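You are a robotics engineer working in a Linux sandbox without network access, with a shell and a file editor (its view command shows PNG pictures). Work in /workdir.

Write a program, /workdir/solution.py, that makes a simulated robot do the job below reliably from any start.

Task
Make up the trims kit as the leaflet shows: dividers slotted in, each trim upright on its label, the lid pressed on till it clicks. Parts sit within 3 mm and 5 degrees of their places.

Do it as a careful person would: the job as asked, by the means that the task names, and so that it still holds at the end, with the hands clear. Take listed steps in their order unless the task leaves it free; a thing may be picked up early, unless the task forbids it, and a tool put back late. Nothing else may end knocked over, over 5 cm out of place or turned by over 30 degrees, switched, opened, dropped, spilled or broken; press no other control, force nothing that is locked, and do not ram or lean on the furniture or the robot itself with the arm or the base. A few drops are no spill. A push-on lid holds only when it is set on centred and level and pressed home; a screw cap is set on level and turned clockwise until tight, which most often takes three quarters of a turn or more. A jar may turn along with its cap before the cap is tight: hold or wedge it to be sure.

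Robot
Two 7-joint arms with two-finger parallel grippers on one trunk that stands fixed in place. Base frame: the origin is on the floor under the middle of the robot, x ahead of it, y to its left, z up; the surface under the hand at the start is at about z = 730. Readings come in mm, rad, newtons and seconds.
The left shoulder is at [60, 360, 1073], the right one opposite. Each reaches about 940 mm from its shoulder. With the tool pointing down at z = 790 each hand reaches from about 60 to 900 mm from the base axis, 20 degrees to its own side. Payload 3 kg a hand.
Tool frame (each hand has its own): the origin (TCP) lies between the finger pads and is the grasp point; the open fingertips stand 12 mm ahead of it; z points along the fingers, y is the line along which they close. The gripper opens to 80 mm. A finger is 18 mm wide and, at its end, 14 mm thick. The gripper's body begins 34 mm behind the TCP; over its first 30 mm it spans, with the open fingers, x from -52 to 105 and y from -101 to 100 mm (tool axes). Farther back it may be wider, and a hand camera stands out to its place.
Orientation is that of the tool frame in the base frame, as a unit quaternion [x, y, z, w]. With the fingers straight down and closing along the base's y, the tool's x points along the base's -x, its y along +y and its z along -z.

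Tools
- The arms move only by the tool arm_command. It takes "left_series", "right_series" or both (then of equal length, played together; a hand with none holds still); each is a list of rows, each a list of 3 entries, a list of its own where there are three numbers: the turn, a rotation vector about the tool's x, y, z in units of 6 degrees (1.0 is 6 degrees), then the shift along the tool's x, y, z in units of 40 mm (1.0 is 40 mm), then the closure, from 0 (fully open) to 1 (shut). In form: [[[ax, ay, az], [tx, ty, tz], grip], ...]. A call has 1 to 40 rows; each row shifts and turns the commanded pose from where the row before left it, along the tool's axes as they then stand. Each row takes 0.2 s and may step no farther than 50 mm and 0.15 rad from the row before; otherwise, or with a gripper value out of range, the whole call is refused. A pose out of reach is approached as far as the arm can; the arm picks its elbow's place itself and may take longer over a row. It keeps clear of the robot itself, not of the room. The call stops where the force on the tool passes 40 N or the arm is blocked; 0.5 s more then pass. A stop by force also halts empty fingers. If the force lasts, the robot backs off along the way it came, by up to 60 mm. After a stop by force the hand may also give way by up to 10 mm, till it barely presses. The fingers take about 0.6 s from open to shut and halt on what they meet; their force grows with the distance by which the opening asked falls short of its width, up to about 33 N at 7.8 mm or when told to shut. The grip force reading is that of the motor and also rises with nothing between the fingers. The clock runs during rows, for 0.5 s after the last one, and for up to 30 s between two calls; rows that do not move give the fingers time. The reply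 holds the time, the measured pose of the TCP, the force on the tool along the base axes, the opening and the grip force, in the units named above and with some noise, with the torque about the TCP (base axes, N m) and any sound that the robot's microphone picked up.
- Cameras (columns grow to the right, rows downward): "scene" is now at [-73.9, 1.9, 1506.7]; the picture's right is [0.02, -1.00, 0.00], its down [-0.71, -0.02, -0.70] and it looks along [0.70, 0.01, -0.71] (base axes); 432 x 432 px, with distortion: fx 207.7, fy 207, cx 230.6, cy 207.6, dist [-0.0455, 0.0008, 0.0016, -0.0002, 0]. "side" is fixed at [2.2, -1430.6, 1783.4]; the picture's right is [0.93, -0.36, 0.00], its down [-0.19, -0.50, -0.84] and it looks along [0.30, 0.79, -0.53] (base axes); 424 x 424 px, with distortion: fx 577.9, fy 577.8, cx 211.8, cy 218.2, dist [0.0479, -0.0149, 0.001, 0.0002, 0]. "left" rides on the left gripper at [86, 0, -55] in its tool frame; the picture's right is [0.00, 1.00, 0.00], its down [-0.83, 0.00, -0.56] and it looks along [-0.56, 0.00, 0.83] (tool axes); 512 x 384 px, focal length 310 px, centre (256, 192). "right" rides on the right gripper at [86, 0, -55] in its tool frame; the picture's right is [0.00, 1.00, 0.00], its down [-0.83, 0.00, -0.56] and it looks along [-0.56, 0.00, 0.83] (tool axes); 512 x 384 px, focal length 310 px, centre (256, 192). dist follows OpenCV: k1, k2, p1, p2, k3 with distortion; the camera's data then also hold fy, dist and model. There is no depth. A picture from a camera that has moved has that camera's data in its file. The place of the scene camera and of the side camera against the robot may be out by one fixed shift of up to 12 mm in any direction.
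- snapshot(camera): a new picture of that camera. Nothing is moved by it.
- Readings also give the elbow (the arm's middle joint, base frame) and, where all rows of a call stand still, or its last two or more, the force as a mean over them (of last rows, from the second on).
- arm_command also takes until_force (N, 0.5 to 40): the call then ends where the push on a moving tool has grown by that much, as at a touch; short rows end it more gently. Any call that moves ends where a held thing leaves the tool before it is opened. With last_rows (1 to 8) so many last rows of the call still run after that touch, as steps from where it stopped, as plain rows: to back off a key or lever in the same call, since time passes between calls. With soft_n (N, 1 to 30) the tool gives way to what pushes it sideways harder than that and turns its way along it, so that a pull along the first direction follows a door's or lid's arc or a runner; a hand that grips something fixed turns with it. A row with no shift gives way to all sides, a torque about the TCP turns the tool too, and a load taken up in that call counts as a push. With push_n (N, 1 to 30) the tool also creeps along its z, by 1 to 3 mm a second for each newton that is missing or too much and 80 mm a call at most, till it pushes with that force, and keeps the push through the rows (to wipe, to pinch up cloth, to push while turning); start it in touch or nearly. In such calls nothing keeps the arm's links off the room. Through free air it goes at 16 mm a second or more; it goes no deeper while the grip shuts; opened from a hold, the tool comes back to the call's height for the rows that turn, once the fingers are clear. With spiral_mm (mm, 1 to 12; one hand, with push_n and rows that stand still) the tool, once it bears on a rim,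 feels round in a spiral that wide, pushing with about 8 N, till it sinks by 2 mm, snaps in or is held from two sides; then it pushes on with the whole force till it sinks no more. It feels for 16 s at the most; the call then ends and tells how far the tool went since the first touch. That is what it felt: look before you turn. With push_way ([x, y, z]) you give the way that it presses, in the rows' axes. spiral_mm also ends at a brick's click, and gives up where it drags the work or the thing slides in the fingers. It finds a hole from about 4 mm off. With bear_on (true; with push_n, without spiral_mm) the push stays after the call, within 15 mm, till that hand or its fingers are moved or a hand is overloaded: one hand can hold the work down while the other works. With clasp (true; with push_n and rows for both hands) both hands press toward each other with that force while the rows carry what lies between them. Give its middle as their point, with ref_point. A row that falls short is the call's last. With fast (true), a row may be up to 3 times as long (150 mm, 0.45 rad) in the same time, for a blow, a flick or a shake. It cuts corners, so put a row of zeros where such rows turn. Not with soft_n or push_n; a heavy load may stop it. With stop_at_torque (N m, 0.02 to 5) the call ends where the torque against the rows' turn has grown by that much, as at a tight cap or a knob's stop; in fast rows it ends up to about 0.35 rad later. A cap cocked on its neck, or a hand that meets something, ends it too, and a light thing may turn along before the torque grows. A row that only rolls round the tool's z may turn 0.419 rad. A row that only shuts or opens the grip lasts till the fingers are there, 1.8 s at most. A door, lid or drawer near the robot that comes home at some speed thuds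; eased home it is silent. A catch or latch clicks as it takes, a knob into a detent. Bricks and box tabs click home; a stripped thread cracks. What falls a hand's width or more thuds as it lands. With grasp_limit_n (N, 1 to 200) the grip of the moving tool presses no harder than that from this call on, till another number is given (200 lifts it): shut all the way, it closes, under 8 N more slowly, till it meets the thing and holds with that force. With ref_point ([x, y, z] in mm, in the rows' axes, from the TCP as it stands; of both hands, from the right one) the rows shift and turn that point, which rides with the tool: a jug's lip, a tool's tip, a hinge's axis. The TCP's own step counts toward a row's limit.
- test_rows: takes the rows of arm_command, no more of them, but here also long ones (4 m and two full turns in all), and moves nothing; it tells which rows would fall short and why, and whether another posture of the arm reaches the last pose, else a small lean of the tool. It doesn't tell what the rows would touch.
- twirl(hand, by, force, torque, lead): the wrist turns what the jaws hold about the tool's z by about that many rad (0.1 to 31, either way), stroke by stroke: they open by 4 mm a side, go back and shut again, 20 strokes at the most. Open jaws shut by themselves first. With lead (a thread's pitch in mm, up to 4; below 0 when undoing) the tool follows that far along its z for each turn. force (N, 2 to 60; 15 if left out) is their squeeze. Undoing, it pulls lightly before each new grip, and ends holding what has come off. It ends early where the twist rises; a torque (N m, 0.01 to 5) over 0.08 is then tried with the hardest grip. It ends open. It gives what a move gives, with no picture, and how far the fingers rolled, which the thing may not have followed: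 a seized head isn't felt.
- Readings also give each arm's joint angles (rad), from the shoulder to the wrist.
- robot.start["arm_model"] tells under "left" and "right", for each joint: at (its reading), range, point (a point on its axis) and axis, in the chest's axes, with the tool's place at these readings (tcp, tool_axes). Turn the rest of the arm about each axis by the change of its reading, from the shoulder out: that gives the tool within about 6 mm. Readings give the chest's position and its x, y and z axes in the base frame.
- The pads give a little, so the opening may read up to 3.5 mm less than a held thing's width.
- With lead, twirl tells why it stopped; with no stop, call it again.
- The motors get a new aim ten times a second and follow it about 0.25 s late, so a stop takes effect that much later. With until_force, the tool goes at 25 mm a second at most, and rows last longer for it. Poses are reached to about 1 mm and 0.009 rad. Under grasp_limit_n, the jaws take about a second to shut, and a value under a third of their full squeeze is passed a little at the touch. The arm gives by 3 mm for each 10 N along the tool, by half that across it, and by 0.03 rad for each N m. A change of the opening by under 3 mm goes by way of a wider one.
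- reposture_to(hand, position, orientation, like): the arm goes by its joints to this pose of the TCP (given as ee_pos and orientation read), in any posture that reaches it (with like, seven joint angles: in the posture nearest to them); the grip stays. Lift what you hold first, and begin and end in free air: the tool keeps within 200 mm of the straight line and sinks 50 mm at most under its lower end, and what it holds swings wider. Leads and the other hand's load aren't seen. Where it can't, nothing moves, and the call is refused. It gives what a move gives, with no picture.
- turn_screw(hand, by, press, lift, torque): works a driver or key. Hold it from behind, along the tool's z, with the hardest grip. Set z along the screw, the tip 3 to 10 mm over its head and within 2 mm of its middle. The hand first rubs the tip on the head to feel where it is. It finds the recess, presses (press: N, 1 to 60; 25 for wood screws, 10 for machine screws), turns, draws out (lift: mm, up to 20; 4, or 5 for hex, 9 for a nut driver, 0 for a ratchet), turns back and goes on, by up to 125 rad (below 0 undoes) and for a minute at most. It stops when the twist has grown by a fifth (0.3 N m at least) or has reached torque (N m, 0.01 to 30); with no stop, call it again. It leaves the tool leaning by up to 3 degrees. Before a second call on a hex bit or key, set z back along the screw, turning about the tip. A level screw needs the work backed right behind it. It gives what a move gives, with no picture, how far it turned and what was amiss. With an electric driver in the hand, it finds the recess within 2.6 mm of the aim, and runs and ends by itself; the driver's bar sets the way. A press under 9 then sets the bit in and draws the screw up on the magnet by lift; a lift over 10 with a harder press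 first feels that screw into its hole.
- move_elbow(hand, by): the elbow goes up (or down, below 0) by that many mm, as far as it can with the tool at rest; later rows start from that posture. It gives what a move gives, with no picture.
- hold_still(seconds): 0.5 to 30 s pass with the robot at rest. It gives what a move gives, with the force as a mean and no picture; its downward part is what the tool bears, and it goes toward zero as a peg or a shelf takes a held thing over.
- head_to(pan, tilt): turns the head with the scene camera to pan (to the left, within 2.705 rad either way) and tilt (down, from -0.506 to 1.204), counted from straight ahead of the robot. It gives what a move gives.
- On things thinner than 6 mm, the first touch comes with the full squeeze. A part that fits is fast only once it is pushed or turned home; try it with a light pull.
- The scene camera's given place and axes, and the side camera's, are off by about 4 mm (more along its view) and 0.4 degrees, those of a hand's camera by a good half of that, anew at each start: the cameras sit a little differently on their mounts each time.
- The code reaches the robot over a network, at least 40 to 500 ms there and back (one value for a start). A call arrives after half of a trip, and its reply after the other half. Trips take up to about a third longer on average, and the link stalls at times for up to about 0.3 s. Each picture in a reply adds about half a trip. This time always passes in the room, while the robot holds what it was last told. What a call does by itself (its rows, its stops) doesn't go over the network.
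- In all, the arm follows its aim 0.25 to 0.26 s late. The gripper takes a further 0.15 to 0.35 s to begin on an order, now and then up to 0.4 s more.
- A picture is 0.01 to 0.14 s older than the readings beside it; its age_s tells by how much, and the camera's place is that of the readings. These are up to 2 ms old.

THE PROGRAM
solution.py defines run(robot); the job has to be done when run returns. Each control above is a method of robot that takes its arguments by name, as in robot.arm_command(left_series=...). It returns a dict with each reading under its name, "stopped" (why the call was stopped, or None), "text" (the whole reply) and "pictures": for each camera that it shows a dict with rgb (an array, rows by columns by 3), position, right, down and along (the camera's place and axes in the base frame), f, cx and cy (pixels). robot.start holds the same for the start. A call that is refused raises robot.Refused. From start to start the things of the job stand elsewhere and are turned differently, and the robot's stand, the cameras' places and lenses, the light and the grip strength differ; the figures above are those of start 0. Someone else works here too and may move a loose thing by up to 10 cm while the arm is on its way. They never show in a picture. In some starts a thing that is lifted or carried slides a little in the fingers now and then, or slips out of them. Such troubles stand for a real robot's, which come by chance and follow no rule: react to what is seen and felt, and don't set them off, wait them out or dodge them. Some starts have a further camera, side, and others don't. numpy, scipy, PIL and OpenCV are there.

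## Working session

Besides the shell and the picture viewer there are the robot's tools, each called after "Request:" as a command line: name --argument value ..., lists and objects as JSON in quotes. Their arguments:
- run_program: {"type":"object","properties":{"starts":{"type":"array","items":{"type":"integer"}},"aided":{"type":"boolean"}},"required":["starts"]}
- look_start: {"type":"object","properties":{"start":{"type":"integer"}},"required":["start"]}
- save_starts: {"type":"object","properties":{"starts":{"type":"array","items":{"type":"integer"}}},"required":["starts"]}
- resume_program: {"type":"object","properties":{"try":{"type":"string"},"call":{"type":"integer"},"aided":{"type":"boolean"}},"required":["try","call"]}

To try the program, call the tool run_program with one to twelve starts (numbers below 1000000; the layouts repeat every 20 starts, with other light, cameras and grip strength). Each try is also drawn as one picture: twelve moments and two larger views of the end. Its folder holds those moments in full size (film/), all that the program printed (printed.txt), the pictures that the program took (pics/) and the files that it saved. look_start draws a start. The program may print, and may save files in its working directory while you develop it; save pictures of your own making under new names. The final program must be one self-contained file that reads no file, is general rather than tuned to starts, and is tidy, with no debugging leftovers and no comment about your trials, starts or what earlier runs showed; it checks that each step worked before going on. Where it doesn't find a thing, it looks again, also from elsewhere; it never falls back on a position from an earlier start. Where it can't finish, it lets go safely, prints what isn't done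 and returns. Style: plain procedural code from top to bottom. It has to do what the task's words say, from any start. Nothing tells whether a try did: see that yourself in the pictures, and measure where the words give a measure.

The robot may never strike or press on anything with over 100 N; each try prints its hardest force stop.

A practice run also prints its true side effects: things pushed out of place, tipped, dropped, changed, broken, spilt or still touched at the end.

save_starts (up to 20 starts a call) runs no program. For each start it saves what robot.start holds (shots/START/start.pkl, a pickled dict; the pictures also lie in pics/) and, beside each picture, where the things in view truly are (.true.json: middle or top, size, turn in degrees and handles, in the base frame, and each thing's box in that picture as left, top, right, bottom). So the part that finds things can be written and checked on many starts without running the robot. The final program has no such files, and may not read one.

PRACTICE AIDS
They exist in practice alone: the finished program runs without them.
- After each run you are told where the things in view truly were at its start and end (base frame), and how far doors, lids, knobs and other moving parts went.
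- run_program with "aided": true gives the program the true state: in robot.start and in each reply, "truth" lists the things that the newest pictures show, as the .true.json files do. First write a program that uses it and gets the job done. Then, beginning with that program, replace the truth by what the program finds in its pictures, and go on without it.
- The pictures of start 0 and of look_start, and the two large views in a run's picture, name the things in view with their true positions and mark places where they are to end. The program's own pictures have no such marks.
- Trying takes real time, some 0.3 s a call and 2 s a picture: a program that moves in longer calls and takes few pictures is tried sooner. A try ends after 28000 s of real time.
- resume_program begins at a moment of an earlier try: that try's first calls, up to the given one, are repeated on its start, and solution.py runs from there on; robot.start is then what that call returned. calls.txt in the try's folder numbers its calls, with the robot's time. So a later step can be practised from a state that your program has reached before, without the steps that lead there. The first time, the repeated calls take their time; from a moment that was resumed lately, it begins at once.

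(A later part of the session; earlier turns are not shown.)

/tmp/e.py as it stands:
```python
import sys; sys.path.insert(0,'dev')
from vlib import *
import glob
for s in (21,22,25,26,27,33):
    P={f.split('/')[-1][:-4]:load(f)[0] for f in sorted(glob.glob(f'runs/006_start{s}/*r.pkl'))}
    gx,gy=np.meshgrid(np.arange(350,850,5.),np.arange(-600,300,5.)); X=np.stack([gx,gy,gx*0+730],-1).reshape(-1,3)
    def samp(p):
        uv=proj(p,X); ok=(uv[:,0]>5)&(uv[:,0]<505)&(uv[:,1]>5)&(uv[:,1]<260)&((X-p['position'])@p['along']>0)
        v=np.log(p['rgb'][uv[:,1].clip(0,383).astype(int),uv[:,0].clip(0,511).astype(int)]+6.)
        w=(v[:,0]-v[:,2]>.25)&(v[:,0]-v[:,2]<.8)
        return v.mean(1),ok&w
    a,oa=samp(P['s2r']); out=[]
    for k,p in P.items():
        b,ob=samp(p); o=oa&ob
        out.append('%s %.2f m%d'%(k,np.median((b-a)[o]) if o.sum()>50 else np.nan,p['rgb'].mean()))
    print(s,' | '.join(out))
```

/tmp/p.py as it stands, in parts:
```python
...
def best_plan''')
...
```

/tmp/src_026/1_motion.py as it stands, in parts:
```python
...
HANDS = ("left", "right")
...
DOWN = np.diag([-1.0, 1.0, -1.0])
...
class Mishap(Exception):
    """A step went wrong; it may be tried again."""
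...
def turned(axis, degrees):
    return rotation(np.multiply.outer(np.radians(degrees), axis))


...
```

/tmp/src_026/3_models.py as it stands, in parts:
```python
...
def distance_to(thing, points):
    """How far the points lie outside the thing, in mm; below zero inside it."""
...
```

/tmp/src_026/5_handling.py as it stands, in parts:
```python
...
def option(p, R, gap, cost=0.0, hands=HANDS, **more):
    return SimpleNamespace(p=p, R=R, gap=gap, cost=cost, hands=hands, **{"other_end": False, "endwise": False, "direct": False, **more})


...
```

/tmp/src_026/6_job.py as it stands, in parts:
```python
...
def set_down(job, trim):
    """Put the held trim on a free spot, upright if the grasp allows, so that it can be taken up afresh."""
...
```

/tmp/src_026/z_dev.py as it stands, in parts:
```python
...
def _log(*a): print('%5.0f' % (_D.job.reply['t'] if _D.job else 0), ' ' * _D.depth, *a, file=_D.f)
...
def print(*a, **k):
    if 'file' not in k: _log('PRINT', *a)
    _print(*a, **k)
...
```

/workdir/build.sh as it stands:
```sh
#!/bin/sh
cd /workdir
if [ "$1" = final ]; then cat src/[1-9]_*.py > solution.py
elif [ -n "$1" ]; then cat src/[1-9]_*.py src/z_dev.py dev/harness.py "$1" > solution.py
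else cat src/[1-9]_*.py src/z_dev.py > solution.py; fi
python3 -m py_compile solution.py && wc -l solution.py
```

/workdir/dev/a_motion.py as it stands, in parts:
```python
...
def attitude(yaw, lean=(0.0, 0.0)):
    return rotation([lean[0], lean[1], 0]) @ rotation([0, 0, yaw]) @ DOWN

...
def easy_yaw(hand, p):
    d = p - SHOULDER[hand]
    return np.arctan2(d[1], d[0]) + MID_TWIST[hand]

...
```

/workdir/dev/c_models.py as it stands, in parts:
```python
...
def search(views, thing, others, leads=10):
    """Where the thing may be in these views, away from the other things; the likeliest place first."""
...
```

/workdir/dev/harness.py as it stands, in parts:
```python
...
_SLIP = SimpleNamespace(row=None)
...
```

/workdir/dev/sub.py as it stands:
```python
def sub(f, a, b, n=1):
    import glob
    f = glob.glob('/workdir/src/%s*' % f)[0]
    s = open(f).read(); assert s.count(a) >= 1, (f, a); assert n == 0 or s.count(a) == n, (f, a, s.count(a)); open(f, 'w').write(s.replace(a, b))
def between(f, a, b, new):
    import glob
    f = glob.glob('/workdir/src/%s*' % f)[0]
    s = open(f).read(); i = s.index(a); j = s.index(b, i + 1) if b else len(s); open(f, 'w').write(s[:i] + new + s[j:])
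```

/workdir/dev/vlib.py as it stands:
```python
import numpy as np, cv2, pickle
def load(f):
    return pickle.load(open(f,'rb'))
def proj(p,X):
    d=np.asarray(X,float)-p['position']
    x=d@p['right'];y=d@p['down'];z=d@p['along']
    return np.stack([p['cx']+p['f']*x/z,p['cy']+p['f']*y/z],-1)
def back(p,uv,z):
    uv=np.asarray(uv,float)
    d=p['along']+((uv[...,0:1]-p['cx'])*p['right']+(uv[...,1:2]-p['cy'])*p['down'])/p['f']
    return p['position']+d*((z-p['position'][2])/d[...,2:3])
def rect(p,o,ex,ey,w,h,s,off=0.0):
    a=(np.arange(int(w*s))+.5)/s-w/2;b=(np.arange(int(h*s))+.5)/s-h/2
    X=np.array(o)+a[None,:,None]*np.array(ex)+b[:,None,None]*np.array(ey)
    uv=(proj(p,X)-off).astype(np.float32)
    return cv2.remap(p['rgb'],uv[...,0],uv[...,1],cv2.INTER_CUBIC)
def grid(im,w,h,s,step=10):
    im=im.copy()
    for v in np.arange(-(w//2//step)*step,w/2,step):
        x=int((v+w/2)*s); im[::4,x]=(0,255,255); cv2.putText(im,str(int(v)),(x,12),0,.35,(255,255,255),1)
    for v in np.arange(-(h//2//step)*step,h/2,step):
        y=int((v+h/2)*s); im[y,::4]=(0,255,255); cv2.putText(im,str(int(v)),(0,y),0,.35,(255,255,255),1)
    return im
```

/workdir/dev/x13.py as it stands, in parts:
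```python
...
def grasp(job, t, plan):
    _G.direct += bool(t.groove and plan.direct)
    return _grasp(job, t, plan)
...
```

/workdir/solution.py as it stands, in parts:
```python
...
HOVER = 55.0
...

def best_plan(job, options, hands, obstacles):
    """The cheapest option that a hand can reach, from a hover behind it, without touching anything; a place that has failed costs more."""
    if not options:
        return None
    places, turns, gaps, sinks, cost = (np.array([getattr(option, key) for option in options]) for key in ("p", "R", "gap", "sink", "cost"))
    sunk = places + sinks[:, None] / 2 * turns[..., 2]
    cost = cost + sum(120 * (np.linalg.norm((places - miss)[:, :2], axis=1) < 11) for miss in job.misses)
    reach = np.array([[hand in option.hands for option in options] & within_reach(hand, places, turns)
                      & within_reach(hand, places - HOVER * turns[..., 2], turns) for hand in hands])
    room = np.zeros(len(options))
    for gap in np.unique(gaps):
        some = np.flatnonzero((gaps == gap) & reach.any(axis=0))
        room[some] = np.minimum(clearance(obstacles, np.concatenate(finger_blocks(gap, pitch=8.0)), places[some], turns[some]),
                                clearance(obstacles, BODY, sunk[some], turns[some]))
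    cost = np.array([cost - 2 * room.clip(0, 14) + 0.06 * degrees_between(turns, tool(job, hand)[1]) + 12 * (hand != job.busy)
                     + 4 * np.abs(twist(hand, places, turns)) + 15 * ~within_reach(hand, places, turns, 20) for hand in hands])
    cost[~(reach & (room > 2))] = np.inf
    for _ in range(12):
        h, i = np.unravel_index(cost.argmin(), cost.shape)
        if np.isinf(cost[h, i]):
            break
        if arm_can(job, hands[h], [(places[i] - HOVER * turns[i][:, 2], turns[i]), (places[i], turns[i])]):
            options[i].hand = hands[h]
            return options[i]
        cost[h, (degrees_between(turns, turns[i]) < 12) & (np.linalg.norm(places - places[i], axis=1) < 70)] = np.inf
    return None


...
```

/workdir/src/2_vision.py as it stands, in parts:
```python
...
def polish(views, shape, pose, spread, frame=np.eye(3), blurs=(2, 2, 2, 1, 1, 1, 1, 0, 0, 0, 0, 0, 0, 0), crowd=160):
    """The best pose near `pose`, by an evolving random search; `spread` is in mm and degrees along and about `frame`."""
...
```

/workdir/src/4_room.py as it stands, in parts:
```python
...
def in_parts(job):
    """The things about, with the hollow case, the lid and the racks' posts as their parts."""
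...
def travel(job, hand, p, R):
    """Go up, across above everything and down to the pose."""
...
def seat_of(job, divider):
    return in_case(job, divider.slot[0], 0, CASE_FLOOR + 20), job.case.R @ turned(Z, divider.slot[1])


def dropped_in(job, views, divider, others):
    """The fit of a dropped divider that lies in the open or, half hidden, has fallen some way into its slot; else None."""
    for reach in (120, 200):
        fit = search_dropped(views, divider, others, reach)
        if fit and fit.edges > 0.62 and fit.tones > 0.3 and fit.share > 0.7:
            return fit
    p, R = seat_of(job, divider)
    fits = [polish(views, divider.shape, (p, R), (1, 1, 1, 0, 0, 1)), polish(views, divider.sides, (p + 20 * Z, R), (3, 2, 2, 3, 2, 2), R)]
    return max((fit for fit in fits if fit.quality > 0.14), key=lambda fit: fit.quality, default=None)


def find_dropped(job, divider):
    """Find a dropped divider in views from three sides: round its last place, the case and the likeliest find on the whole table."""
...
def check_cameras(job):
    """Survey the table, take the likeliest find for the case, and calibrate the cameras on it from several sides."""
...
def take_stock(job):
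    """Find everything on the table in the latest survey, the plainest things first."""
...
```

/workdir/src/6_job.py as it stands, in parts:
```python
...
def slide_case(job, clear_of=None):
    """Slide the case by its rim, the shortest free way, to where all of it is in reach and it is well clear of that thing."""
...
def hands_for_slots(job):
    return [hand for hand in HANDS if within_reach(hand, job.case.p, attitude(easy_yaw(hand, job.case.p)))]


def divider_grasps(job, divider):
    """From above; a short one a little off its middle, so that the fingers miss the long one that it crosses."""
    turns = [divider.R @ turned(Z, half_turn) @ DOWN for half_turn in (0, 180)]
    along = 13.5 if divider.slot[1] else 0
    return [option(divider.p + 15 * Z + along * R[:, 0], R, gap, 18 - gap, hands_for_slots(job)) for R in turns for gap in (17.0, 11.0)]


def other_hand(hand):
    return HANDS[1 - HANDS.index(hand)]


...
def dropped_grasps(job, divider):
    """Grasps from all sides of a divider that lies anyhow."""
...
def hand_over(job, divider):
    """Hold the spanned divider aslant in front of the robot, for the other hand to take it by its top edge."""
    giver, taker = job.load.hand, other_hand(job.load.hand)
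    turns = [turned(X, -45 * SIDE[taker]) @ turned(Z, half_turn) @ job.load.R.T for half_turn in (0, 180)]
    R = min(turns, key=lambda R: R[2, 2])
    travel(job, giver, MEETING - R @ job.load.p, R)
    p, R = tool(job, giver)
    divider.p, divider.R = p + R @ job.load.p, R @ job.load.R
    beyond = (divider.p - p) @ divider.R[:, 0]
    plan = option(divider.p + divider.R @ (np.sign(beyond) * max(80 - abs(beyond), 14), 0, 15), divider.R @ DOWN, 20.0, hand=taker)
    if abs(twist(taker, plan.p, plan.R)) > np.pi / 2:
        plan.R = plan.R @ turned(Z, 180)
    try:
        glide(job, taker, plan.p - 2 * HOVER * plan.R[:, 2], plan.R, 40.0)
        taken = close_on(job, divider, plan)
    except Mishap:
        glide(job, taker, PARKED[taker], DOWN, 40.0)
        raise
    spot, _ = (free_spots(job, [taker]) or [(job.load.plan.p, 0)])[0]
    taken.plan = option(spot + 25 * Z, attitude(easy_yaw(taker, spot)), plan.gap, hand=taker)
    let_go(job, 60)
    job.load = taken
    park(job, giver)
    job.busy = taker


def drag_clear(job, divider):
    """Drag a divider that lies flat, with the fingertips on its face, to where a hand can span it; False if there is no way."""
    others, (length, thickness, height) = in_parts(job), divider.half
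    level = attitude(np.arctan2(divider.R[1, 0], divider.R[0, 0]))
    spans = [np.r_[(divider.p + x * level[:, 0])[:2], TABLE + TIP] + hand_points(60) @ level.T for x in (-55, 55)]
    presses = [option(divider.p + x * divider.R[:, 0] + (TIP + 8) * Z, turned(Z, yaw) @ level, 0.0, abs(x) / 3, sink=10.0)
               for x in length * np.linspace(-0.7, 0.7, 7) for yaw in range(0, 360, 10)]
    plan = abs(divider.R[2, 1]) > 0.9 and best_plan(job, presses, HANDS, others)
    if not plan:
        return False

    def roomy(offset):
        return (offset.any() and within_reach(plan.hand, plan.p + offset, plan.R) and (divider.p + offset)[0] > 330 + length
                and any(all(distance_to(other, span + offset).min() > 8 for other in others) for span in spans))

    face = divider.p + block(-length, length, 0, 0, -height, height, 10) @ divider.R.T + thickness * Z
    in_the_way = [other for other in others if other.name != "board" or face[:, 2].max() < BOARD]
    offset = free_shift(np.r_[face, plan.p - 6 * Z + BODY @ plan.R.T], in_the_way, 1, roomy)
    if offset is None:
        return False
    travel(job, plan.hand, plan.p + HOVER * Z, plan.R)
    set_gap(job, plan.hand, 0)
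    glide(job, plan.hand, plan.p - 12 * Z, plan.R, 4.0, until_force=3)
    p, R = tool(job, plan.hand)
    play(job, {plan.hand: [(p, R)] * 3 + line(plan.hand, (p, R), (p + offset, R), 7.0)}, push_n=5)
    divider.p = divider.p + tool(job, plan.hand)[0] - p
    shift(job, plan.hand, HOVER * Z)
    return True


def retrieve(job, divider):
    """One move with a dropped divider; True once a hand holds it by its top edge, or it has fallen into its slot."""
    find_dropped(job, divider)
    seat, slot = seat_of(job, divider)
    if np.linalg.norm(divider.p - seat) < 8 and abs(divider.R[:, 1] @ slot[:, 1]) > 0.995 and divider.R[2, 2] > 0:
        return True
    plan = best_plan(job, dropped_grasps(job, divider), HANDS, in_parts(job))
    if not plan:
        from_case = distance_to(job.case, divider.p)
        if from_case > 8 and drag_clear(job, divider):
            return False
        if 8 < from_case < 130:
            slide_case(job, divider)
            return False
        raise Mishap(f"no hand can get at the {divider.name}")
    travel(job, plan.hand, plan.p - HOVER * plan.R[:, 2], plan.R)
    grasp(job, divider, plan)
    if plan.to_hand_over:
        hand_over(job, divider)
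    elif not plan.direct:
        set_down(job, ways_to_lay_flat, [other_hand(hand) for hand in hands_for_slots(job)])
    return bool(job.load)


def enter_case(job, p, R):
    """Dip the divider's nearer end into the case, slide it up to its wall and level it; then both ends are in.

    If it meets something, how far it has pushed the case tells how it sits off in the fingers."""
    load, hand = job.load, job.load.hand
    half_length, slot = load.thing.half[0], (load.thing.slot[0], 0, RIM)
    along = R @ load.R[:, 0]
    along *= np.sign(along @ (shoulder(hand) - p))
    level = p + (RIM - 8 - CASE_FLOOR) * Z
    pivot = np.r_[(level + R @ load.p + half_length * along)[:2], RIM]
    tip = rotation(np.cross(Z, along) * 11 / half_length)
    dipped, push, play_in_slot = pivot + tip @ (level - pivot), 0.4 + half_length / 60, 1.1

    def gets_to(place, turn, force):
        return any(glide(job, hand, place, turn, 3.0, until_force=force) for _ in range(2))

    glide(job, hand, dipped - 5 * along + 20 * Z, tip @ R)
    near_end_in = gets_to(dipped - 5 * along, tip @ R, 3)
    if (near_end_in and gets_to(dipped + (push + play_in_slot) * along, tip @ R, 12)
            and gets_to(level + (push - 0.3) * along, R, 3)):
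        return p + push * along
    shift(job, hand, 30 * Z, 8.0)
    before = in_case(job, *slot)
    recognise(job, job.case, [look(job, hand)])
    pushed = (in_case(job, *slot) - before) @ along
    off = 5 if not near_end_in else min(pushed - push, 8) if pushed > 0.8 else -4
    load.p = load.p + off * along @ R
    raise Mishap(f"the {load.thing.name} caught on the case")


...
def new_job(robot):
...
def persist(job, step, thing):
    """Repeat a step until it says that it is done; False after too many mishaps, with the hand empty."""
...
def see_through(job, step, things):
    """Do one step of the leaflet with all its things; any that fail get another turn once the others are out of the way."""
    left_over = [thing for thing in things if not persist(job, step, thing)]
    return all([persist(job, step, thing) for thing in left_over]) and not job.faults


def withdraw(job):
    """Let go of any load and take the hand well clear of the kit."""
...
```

View /workdir/v/m1.png

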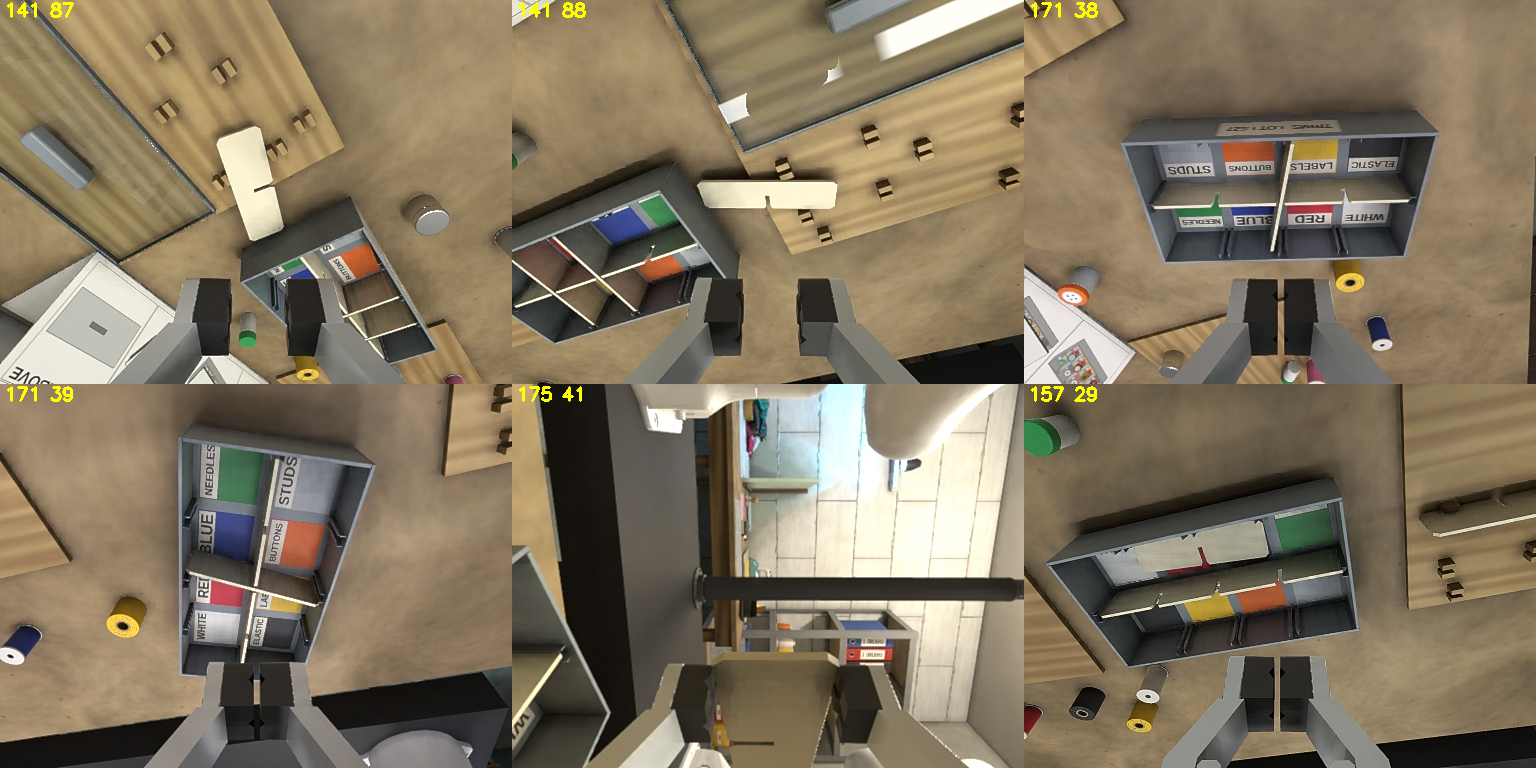

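```bash
cd /workdir; python3 - <<'EOF'
import sys; sys.path.insert(0,'dev')
from sub import *
sub('5', 'def best_plan(job, options, hands, obstacles):', 'def best_plan(job, options, hands, obstacles, margin=2.0):')
sub('5', '(room > 2))] = np.inf', '(room > margin))] = np.inf')
sub('6', '''    return [option(divider.p + 15 * Z + along * R[:, 0], R, gap, 18 - gap, hands_for_slots(job)) for R in turns for gap in (17.0, 11.0)]''',
'''    return [option(divider.p + 15 * Z + along * R[:, 0], R, gap, 18 - gap, hands_for_slots(job), direct=True)
            for R in turns for gap in (17.0, 11.0)]''')
sub('6', 'divider.R @ DOWN, 20.0, hand=taker)', 'divider.R @ DOWN, 32.0, hand=taker)')
sub('6', 'attitude(easy_yaw(taker, spot)), plan.gap, hand=taker)', 'attitude(easy_yaw(taker, spot)), plan.gap, hand=taker, direct=True)')
between('6', 'def retrieve(job, divider):', 'def enter_case', '''def retrieve(job, divider):
    """One move with a dropped divider; True once a hand holds it, or it has fallen into its slot."""
    find_dropped(job, divider)
    seat, slot = seat_of(job, divider)
    if np.linalg.norm(divider.p - seat) < 8 and abs(divider.R[:, 1] @ slot[:, 1]) > 0.995 and divider.R[2, 2] > 0:
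        return True
    options, from_case = dropped_grasps(job, divider), distance_to(job.case, divider.p)
    plan = best_plan(job, options, HANDS, in_parts(job))
    if not plan and from_case > 8 and drag_clear(job, divider):
        return False
    plan = plan or best_plan(job, options, HANDS, in_parts(job), margin=-1.0)
    if not plan and 8 < from_case < 130:
        slide_case(job, divider)
        return False
    if not plan:
        raise Mishap(f"no hand can get at the {divider.name}")
    travel(job, plan.hand, plan.p - HOVER * plan.R[:, 2], plan.R)
    grasp(job, divider, plan)
    if plan.to_hand_over:
        hand_over(job, divider)
    return True


''')
sub('6', '''            return False
    seated = False
''', '''            return False
    if job.load and not job.load.plan.direct:
        set_down(job, ways_to_lay_flat, [other_hand(hand) for hand in hands_for_slots(job)])
        return False
    seated = False
''')
EOF
cat src/2_vision.py; sed -n '/^def divider_thing/,/^def lid_thing/p;/^def distance_to/,/^def hull_of/p;/^def search_dropped/,$p' src/3_models.py
```

```text
# ---------------------------------------------------------------- matching models to pictures

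# Tones in log units: brightness against the picture, how far that may stray, red over green, blue over yellow.
TONES = {
    "wood": (0.0, 0.8, 0.14, -0.31), "board": (0.1, 0.8, 0.17, -0.43), "cream": (0.5, 0.5, 0.05, -0.2),
    "white": (0.5, 0.55, 0.015, -0.05), "grey": (0.1, 0.7, 0.005, -0.01), "case": (-0.1, 0.8, -0.05, 0.1),
    "black": (-0.75, 0.5, 0.005, -0.01), "green": (-0.2, 0.7, -0.75, -0.15), "blue": (-0.2, 0.7, -0.17, 0.78),
    "red": (-0.2, 0.7, 1.1, -0.42), "pink": (0.2, 0.7, 0.58, -0.05), "purple": (-0.1, 0.7, 0.33, 0.46),
    "orange": (0.0, 0.7, 0.64, -0.86), "yellow": (0.1, 0.8, 0.18, -1.14),
}
# An upright face is darker than a level one and takes colour from the table.
SIDE_SHADE = np.float32([-0.58, 0.045, -0.1])
# To save memory, a picture's maps are kept as whole numbers, so many to 1.0, and poses are matched in batches.
UNIT = np.float32(4096)
BATCH = 300


def edge(start, end, faces=(Z, Z), pitch=6.0):
    """Marks along a straight edge: place, direction and the normals of the two faces that meet there."""
    start, end = np.array(start, float), np.array(end, float)
    length = np.linalg.norm(end - start)
    count = max(2, round(length / pitch))
    return [(start + (i + 0.5) / count * (end - start), (end - start) / length, *faces) for i in range(count)]


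def outline(x0, x1, y0, y1, z, top=Z, pitch=6.0):
    """The four edges of a level rectangle, seen from the side of `top` or from outside."""
    return (edge((x0, y0, z), (x1, y0, z), (top, -Y), pitch) + edge((x0, y1, z), (x1, y1, z), (top, Y), pitch)
            + edge((x0, y0, z), (x0, y1, z), (top, -X), pitch) + edge((x1, y0, z), (x1, y1, z), (top, X), pitch))


def spokes(count, start=0.0, end=360.0):
    angles = np.radians(start + (np.arange(count) + 0.5) / count * (end - start))
    return np.c_[np.cos(angles), np.sin(angles), 0 * angles]


def ring(radius, z, top, count=24, side=True):
    return [(radius * d + z * Z, np.cross(Z, d), top, d if side else top) for d in spokes(count)]


def cylinder(radius, half_height):
    return np.concatenate([radius * spokes(20) + end * half_height * Z for end in (1, -1)])


def model(edges, spots, turned=False, shiny=False, most=(200, 48)):
    """Edge marks, and spots of (place, normal, tone); a turned part always shows the camera its +x side.

    A shiny part has a tone of its own only where it faces up; elsewhere it mirrors the table.
    The model comes with a sketch of itself that has fewer marks, for quick rough matching, and that with a rougher one."""
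    place, way, face_a, face_b = (np.array(column, np.float32) for column in zip(*edges))
    tones = np.array([TONES[spot[2]] for spot in spots], np.float32)
    spot_place, spot_face = (np.array([spot[i] for spot in spots], np.float32) for i in (0, 1))
    points, faces = np.r_[place, spot_place, place + way], (np.r_[face_a, spot_face], np.r_[face_b, spot_face])
    # How soon a mark counts as its face turns to the camera; a round end seen edge on is just a line.
    keenness = [np.r_[20 - 17 * turned * np.abs(face[:, 2]), np.full(len(spots), 2.5)].astype(np.float32) for face in (face_a, face_b)]
    planes = [keen[:, None] * np.c_[face, -(face * points[:len(face)]).sum(axis=1)] for keen, face in zip(keenness, faces)]
    sketch = most and model(thinned(edges, most[0]), thinned(spots, most[0] // 3), turned, shiny, most[1:])
    return SimpleNamespace(count=len(place), points=points, tones=tones, turned=turned, shiny=shiny, faces=faces, planes=planes,
                           sketch=sketch)


def thinned(marks, count):
    return [marks[i] for i in np.argsort(np.arange(len(marks)) * 0.618034 % 1)[:count]]


def tones_of(rgb):
    r, g, b = cv2.split(np.log(cv2.GaussianBlur(rgb.astype(np.float32), (0, 0), 0.8) + 6))
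    return np.dstack([(r + g + b) / 3, r - g, b - (r + g) / 2])


def edge_field(rgb):
    """At each pixel, how clearly an edge runs there, as a vector at twice the angle of the edge's normal."""
    smooth = cv2.GaussianBlur(rgb.astype(np.float32), (0, 0), 0.7)
    smooth /= cv2.GaussianBlur(smooth.mean(axis=2), (0, 0), 7)[..., None] + 25
    gx, gy = (cv2.Scharr(smooth, cv2.CV_32F, *order) / 32 for order in ((1, 0), (0, 1)))
    mix = np.array([[0.58, 0.58, 0.58], [1.4, -1.4, 0.0], [-0.8, -0.8, 1.6]], np.float32)
    gx, gy = cv2.transform(gx, mix), cv2.transform(gy, mix)
    energy = cv2.GaussianBlur((gx * gx + gy * gy).sum(axis=2), (0, 0), 2.2) + 0.022 ** 2
    return np.dstack([(gx * gx - gy * gy).sum(axis=2), (2 * gx * gy).sum(axis=2)]) / (2 * energy[..., None])


def pixels(view, points):
    local = (points - view.eye) @ view.axes.T
    return view.centre + view.focal * local[..., :2] / np.maximum(local[..., 2:], 1.0)


def packed(*layers):
    return (UNIT * np.dstack(layers)).astype(np.int16)


def sample(layers, u, v):
    return cv2.remap(layers, u.copy(), v.copy(), cv2.INTER_LINEAR) / UNIT


def develop(view, wood):
    """A copy of the view with the picture's tones, with the wood's as the yardstick, and its edges."""
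    tones = tones_of(view.rgb)
    tones -= np.float32([np.percentile(tones[..., 0], 60), *(wood - TONES["wood"][2:])])
    maps = dict(tones=packed(tones, np.ones_like(tones[..., 0])), field=packed(edge_field(view.rgb)))
    return SimpleNamespace(**{**vars(view), **maps})


def hide(view, blockers):
    """A copy of the view, ready for matching, in which convex things, given by their corners, count as unseen."""
    clear = view.tones[..., 3] / UNIT
    for corners in blockers:
        cv2.fillConvexPoly(clear, cv2.convexHull(pixels(view, corners).clip(-9999, 9999).astype(np.int32)), 0)
    field = view.field / UNIT * clear[..., None]
    edges = [packed(cv2.GaussianBlur(field, (0, 0), blur) * (1 + blur ** 2) ** 0.5, clear) for blur in (0.4, 1.3, 2.8, 5.5)]
    return SimpleNamespace(**{**vars(view), "tones": np.dstack([view.tones[..., :3], packed(clear)]), "edges": edges})


def likeness(seen, tones):
    """From 0 to 1; a tone may vary more in how full it is than in its hue."""
    light, stray, a, b = np.moveaxis(np.asarray(tones, np.float32), -1, 0)
    full = np.hypot(a, b)
    paler = ((seen[..., 1] * a + seen[..., 2] * b) / full - full) / (0.09 + 0.25 * full)
    hue = (seen[..., 2] * a - seen[..., 1] * b) / (full * (0.06 + 0.12 * full))
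    dimness = 1 + 1.5 * np.maximum(0, -light - 0.3)
    return 1 / (1 + 0.5 * (((seen[..., 0] - light) / stray) ** 2 + (paler ** 2 + hue ** 2) / dimness ** 2)) ** 2


def agreement(seen, du, dv):
    """How well samples of the edge field agree with edges that run that way in the picture."""
    return (seen[..., 0] * (dv * dv - du * du) - seen[..., 1] * (2 * du * dv)) / (du * du + dv * dv + 1e-9)


def match(views, shape, places, turns, blur):
    """For each of many poses: how well the model's edges and its tones agree with the views, and how much is seen."""
    if len(places) > BATCH:
        return np.hstack([match(views, shape, places[i:i + BATCH], turns[i:i + BATCH], blur) for i in range(0, len(places), BATCH)])
    sums = np.zeros((4, len(places)))
    n, marks = shape.count, len(shape.faces[0])
    for view in views:
        frames = turns
        eye = np.einsum("kij,ki->kj", frames, view.eye - places)
        if shape.turned:
            frames = frames @ rotation(np.outer(np.arctan2(eye[:, 1], eye[:, 0]), Z))
            eye = np.c_[np.hypot(eye[:, 0], eye[:, 1]), 0 * eye[:, 2], eye[:, 2]]
        eye = (np.c_[eye, np.ones(len(eye))] / np.linalg.norm(eye, axis=1)[:, None]).astype(np.float32)
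        facing = np.maximum(*(eye @ plane.T for plane in shape.planes)).clip(0, 1)
        local = ((view.axes @ frames).astype(np.float32).reshape(-1, 3) @ shape.points.T).reshape(len(places), 3, -1)
        local += ((places - view.eye) @ view.axes.T).astype(np.float32)[..., None]
        scale = np.float32(view.focal) / np.maximum(local[:, 2], 1)
        u, v = (local[:, i] * scale + np.float32(view.centre[i]) for i in (0, 1))
        seen = sample(view.edges[blur], u[:, :n], v[:, :n])
        sums[0] += (agreement(seen, u[:, marks:] - u[:, :n], v[:, marks:] - v[:, :n]) * facing[:, :n]).sum(axis=1)
        sums[1] += (seen[..., 2] * facing[:, :n]).sum(axis=1)
        seen = sample(view.tones, u[:, n:marks], v[:, n:marks])
        upright = 1 - (frames[:, 2] @ shape.faces[0][n:].T).clip(0, 1).astype(np.float32)
        weight = seen[..., 3] * facing[:, n:] * (1 - 2 * shape.shiny * upright).clip(0)
        sums[2] += (likeness(seen[..., :3] - upright[..., None] * SIDE_SHADE, shape.tones) * weight).sum(axis=1)
        sums[3] += weight.sum(axis=1)
    return sums[0] / (sums[1] + 0.06 * n), sums[2] / (sums[3] + 0.1 * (marks - n)), sums[1] / n


def merit(edges, tones):
    return edges + 0.6 * tones


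def polish(views, shape, pose, spread, frame=np.eye(3), blurs=(2, 2, 2, 1, 1, 1, 1, 0, 0, 0, 0, 0, 0, 0), crowd=160):
    """The best pose near `pose`, by an evolving random search; `spread` is in mm and degrees along and about `frame`."""
    free = np.flatnonzero(spread)
    basis = np.diag(np.r_[spread[:3], np.radians(spread[3:])])[free] @ np.kron(np.eye(2), frame.T)
    mean, shape_of_search = np.zeros(len(free)), np.eye(len(free))
    rank = np.log(crowd // 8 + 0.5) - np.log(np.arange(1, crowd // 8 + 1))
    rank /= rank.sum()
    in_sight = match(views, shape, pose[0][None], pose[1][None], 0)[2][0]
    for blur in blurs:
        steps = CHANCE.multivariate_normal(0 * mean, shape_of_search, crowd)
        moves = (mean + steps) @ basis
        edges, tones, share = match(views, shape.sketch if blur else shape, pose[0] + moves[:, :3], rotation(moves[:, 3:]) @ pose[1], blur)
        worth = merit(edges, tones) * np.minimum(1, share / (0.9 * in_sight + 1e-6)) - 0.002 * ((mean + steps) ** 2).sum(axis=1)
        best = steps[np.argsort(-worth)[:len(rank)]]
        mean = mean + rank @ best
        shape_of_search = 0.25 * shape_of_search + 0.75 * (best.T * rank) @ best
    move = mean @ basis
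    p, R = pose[0] + move[:3], rotation(move[3:]) @ pose[1]
    edges, tones, share = (float(value[0]) for value in match(views, shape, p[None], R[None], blurs[-1]))
    return SimpleNamespace(p=p, R=R, edges=edges, tones=tones, share=share, merit=merit(edges, tones), quality=edges * tones)
def divider_thing(name, half_length, notches, slot):
    """`notches` are those in its top edge; a divider with none has one from below."""
    sides = divider_sides(half_length, notches or (0,), 1 if notches else -1)
    edges = [mark for y in (1.45, -1.45) for mark in edge((4 - half_length, y, 20), (half_length - 4, y, 20))]
    for side in (1, -1):
        edges += edge((4 - half_length, side * 1.5, -19.6), (half_length - 4, side * 1.5, -19.6), (side * Y, side * Y), 12)
        for x, z, face, pitch in ((half_length - 3.2, 20, Z, 0.3), (half_length, 17, side * X, 0.5), (half_length, -17, side * X, 0.5)):
            edges += edge((side * x, -1.1, z), (side * x, 1.1, z), (face, face), pitch)
        edges += [mark for y in (1, -1) for mark in
                  edge((side * half_length, y * 1.5, -14), (side * half_length, y * 1.5, 16), (y * Y, y * Y), 4)]
        edges += [mark for x in notches for mark in edge((x + side * 4.1, -1.1, 20), (x + side * 4.1, 1.1, 20), pitch=0.4)]
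        # Marks set crosswise count against a fit whose top edges run on past its end.
        edges += [(np.array([side * (half_length + x), y, 20]), Y, Z, Z) for x in range(5, 35, 5) for y in (1.45, -1.45)]
    spots = [(mark[0], Z, "cream") for mark in edge((3 - half_length, 0, 20), (half_length - 3, 0, 20), pitch=8)]
    return new_thing(name, (half_length, 1.5, 20), model(edges, spots), [(0, 20)], supports=(BOARD,), seeds=12000,
                     slot=slot, sides=sides, width=3, opaque=[block(-half_length - 2, min(half_length, 60), -3, 3, -21, 21)])


def lid_thing():
def distance_to(thing, points):
    """How far the points lie outside the thing, in mm; below zero inside it."""
    local = np.abs((points - thing.p) @ thing.R)
    if thing.shape.turned:
        beyond = np.stack([np.hypot(local[..., 0], local[..., 1]), local[..., 2]], axis=-1) - thing.half[1:]
    else:
        beyond = local - thing.half
    return np.linalg.norm(beyond.clip(0), axis=-1) + beyond.max(axis=-1).clip(None, 0)


def hull_of(trim):
def search_dropped(views, divider, others, reach, brood=8):
    """The best fit of a divider that may lie anyhow: many guesses improve side by side, and the worse ones fall away."""
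    bare = [hide(view, [one.p + block(*np.outer(one.half + 3, (-1, 1)).ravel()) @ one.R.T for one in others]) for view in views]

    def worth(shape, places, turns):
        edges, tones, share = match(bare, shape, places, turns, 2)
        return edges * np.sqrt(tones) * np.minimum(1, share / 0.9)

    crowd = [guess for guess in (tumbles(view, divider, reach) for view in bare) if len(guess[0])]
    if not crowd:
        return None
    best = np.argsort(-np.concatenate([worth(divider.sides.sketch.sketch, *guess) for guess in crowd]))[:2000]
    places, turns = (np.concatenate(column)[best] for column in zip(*crowd))
    for stage in range(16):
        spread = np.r_[12, 5, 5, 0.25, 6 / divider.half[0], 6 / divider.half[0]] * 0.93 ** stage
        steps = CHANCE.normal(0, spread, (len(places), brood, 6)) * CHANCE.integers(2, size=(len(places), brood, 6))
        steps[:, 0] = 0
        places = (places[:, None] + steps[..., :3] @ turns.transpose(0, 2, 1)).reshape(-1, 3)
        turns = turns.repeat(brood, axis=0) @ rotation(steps[..., 3:].reshape(-1, 3))
        worths = worth(divider.sides if stage > 7 else divider.sides.sketch.sketch, places, turns).reshape(-1, brood)
        best = (brood * np.arange(len(worths)) + worths.argmax(axis=1))[np.argsort(-worths.max(axis=1))[:int(0.82 * len(worths)) + 1]]
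        places, turns = places[best], turns[best]
    leads = [i for i in range(len(places)) if (np.linalg.norm(places[:i] - places[i], axis=1) > 12).all()][:4]
    return max((polish(views, divider.sides, (places[i], turns[i] @ turned(X, flip)), (3, 2, 2, 6, 2, 2), turns[i])
                for i in leads for flip in (0, 180)), key=lambda fit: fit.edges * np.sqrt(fit.tones))
```

```bash
cd /workdir; cat > dev/d18.py <<'EOF'
import sys,re; sys.path.insert(0,'/workdir/dev')
from e import *
for run in ('046_start171','046_start157','046_start141','046_start167','046_start178'):
    seen=set()
    for l in open(f'runs/{run}/log.txt'):
        m=re.search(r'dropped \[(\d+), (\d+), (\d+)\] 120',l)
        if not m or len(seen)>7: continue
        ns=tuple(map(int,m.groups()))
        if ns in seen: continue
        seen.add(ns)
        try: job,_=load(run,ns[2]+1)
        except FileNotFoundError: continue
        views=[load(run,n)[1] for n in ns]
        d=next(x for x in job.dividers if not x.home)
        out=[]
        for one in job.dividers:
            if one.name!=d.name or one.home: continue
            p,R=seat_of(job,one)
            for skew in (-10,0,10):
                f=polish(views,d.shape,(p,R@turned(Z,skew)),(1,1,1,0,0,1))
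                out.append('%.2f'%f.quality)
        print(run,ns,d.name,out,flush=True)
EOF
python3 dev/d18.py
```

```text
046_start171 (20, 21, 22) long divider ['0.02', '0.03', '0.01']
046_start171 (23, 24, 25) long divider ['0.05', '0.02', '0.02']
046_start171 (27, 28, 29) long divider ['0.03', '0.04', '0.03']
046_start171 (30, 31, 32) long divider ['0.01', '0.05', '0.02']
046_start171 (35, 36, 37) short divider ['0.02', '0.03', '0.03', '0.36', '0.36', '0.03', '0.01', '0.02', '0.02']
046_start171 (38, 39, 40) short divider ['0.02', '0.02', '0.02', '0.34', '0.34', '0.02', '0.01', '0.01', '0.01']
046_start171 (53, 54, 55) short divider ['0.00', '0.00', '0.00', '0.00', '0.00', '0.00', '0.00', '0.00', '0.00']
046_start171 (56, 57, 58) short divider ['0.00', '0.00', '0.00', '0.00', '0.00', '0.00', '0.00', '0.00', '0.00']
046_start157 (20, 21, 22) long divider ['0.03', '0.04', '0.02']
046_start157 (28, 29, 30) short divider ['0.03', '0.03', '0.03', '0.02', '0.04', '0.03', '0.02', '0.04', '0.03']
046_start157 (31, 32, 33) short divider ['0.03', '0.03', '0.03', '0.02', '0.04', '0.03', '0.02', '0.02', '0.02']
046_start157 (46, 47, 48) short divider ['0.03', '0.03', '0.02', '0.04', '0.03', '0.02', '0.02', '0.02', '0.02']
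046_start157 (49, 50, 51) short divider ['0.03', '0.04', '0.02', '0.05', '0.04', '0.03', '0.02', '0.02', '0.02']
046_start157 (52, 53, 54) short divider ['0.03', '0.04', '0.02', '0.02', '0.03', '0.03', '0.02', '0.02', '0.02']
046_start157 (67, 68, 69) short divider ['0.03', '0.04', '0.02', '0.04', '0.04', '0.02', '0.02', '0.02', '0.02']
046_start157 (70, 71, 72) short divider ['0.03', '0.03', '0.02', '0.04', '0.04', '0.02', '0.02', '0.02', '0.02']
046_start141 (20, 21, 22) long divider ['0.03', '0.08', '0.04']
046_start141 (28, 29, 30) long divider ['0.04', '0.08', '0.05']
046_start141 (36, 37, 38) long divider ['0.04', '0.08', '0.04']
046_start141 (44, 45, 46) long divider ['0.03', '0.08', '0.04']
046_start141 (49, 50, 51) long divider ['0.02', '0.04', '0.04']
046_start141 (54, 55, 56) short divider ['0.02', '0.04', '0.03', '0.02', '0.03', '0.02', '0.03', '0.03', '0.08']
046_start141 (59, 60, 61) short divider ['0.02', '0.03', '0.02', '0.03', '0.04', '0.03']
046_start141 (64, 65, 66) short divider ['0.05', '0.07', '0.08', '0.00', '0.00', '0.01']
046_start167 (20, 21, 22) long divider ['0.04', '0.03', '0.01']
046_start167 (25, 26, 27) short divider ['0.03', '0.04', '0.04', '0.04', '0.08', '0.07', '0.07', '0.05', '0.04']
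046_start167 (28, 29, 30) short divider ['0.00', '0.00', '0.00', '0.00', '0.00', '0.00', '0.03', '0.02', '0.00']
046_start167 (39, 40, 41) short divider ['0.03', '0.04', '0.04', '0.05', '0.05', '0.04']
046_start167 (44, 45, 46) short divider ['0.06', '0.06', '0.07']
046_start178 (22, 23, 24) long divider ['0.01', '0.03', '0.02']
046_start178 (27, 28, 29) short divider ['0.01', '0.01', '0.01', '0.02', '0.04', '0.03', '0.02', '0.02', '0.01']
046_start178 (32, 33, 34) short divider ['0.04', '0.03', '0.03', '0.04', '0.05', '0.05']
046_start178 (37, 38, 39) short divider ['0.01', '0.02', '0.02']
```

```bash
cd /workdir; python3 - <<'EOF'
import sys; sys.path.insert(0,'dev')
from sub import *
sub('4', 'has fallen some way into its slot; else None', 'has fallen some way into a slot; else None')
sub('4', '''    fits = [polish(views, divider.shape, (p, R), (1, 1, 1, 0, 0, 1)), polish(views, divider.sides, (p + 20 * Z, R), (3, 2, 2, 3, 2, 2), R)]
''', '''    fits = [polish(views, divider.sides, (p + 20 * Z, R), (3, 2, 2, 3, 2, 2), R)]
    fits += [polish(views, divider.shape, (seat_of(job, one)[0], R @ turned(Z, skew)), (1, 1, 1, 0, 0, 1))
             for one in job.dividers if one.name == divider.name and not one.home for skew in (-9, 0, 9)]
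''')
sub('6', '> 0.995 and', '> 0.998 and')
EOF
cat > dev/x9.py <<'EOF'
_RNG = SimpleNamespace(r=None, done=[])
_pick = pick_up
def pick_up(job, thing, grasps):
    if not any(thing is t for t in _RNG.done):
        _RNG.done.append(thing)
        _SLIP.row = int(_RNG.r.integers(4, 16 if thing is job.lid else 13))
    return _pick(job, thing, grasps)
def run(robot):
    job = new_job(robot)
    _RNG.r = np.random.default_rng(int(abs(robot.start['left_force'][0] * 1000 + robot.start['left_ee_pos'][0] * 10)))
    check_cameras(job)
    take_stock(job)
    if see_through(job, slot_divider, job.dividers[:1]) and see_through(job, slot_divider, job.dividers[1:]):
        _log('LID', persist(job, press_lid_on, job.lid))
    else:
        _log('FAILED')
    withdraw(job)
_print = lambda *a, **k: k and __builtins__['print'](*a, **k) if isinstance(__builtins__, dict) else k and __builtins__.print(*a, **k)
EOF
cat dev/harness.py; ./build.sh dev/x9.py
```

```text
# ================= resume harness
def _view(job, run, n):
    d = pickle.load(open(f'/workdir/runs/{run}/v{n:03d}.pkl', 'rb'))
    rgb = cv2.imdecode(d['jpg'], 1)
    return prepare(job, aim_view(job, SimpleNamespace(hand=d['hand'], rgb=rgb, focal=d['focal'], centre=(np.array(rgb.shape[1::-1]) - 1) / 2, tool=d['tool'], gap=d['gap'], n=n)))
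def _rebuild(robot, run, n, busy=None):
    job = new_job(robot)
    d = pickle.load(open(f'/workdir/runs/{run}/v{n:03d}.pkl', 'rb'))
    job.mount, job.wood = d['mount'], d['wood']
    job.survey = [_view(job, run, k) for k in range(1, 13)]
    for t, (name, p, R, home) in zip(job.things, d['things']): t.p, t.R, t.home = p, R, home
    job.case.shape = case_shape([one.slot for one in job.dividers if one.home])
    job.busy = busy or d['hand']
    for h in HANDS: job.grip[h] = float(np.clip(1 - gap_of(job, h) / 80, 0, 1))
    if d['load']:
        h, name, p, R = d['load'][:4]
        t = [t for t in job.things if t.name == name and not t.home][0]
        job.grip[h] = 1.0
        Rt = t.R @ R.T
        job.load = SimpleNamespace(hand=h, thing=t, p=p, R=R, width=t.width, plan=option(t.p - Rt @ p, Rt, t.width + 16, hand=h, direct=True))
    return job
def _state(job, hand, *names):
    v = photograph(job, hand)
    for name in names:
        key = {'case': 'trims case', 'lid': 'trims case lid'}.get(name, name)
        for t in _D.truth['now']:
            if key == t['name'] or (name != 'case' and key in t['name']): _log('STATE', v.n, name, t['centre'], 'tilt', t['tilt'], 'yaw', t['yaw'])
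    return v
def _drop(job):
    L, job.load = job.load, None
    set_gap(job, L.hand, 70)
    here = tool(job, L.hand)[0]
    shift(job, L.hand, 30 * Z)
    set_gap(job, L.hand, 0)
    L.thing.p, L.thing.lost = np.r_[here[:2] + (20, -25), TABLE + L.thing.half[2]], True
    L.thing.rests = L.thing.rests_after_fall
_SLIP = SimpleNamespace(row=None)
_play = play
def play(job, paths, **options):
    """Emulated slip: the fingers open a little in one row of the next long carry."""
    L = job.load
    if L and _SLIP.row is not None and not options and len(paths.get(L.hand, ())) > 8:
        poses = paths[L.hand]
        k = min(_SLIP.row, len(poses) - 1); _SLIP.row = None
        rows = rows_for(job, L.hand, poses[:k + 3])
        for row in rows[k:]: row[2] = 1 - (L.width + 6) / 80
        job.reply = job.robot.arm_command(**{L.hand + '_series': rows})
        job.reply = job.robot.arm_command(**{L.hand + '_series': [[[0, 0, 0], [0, 0, 0], 1 - (L.width + 12) / 80]] * 3})
        job.reply = job.robot.arm_command(**{L.hand + '_series': [[[0, 0, 0], [0, 0, 0], 1.0]] * 4})
        _log('EMULATED SLIP row', k, 'of', len(poses), tool(job, L.hand)[0])
        check_load(job)
        raise RuntimeError('emulated slip failed')
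    return _play(job, paths, **options)
2050 solution.py
```

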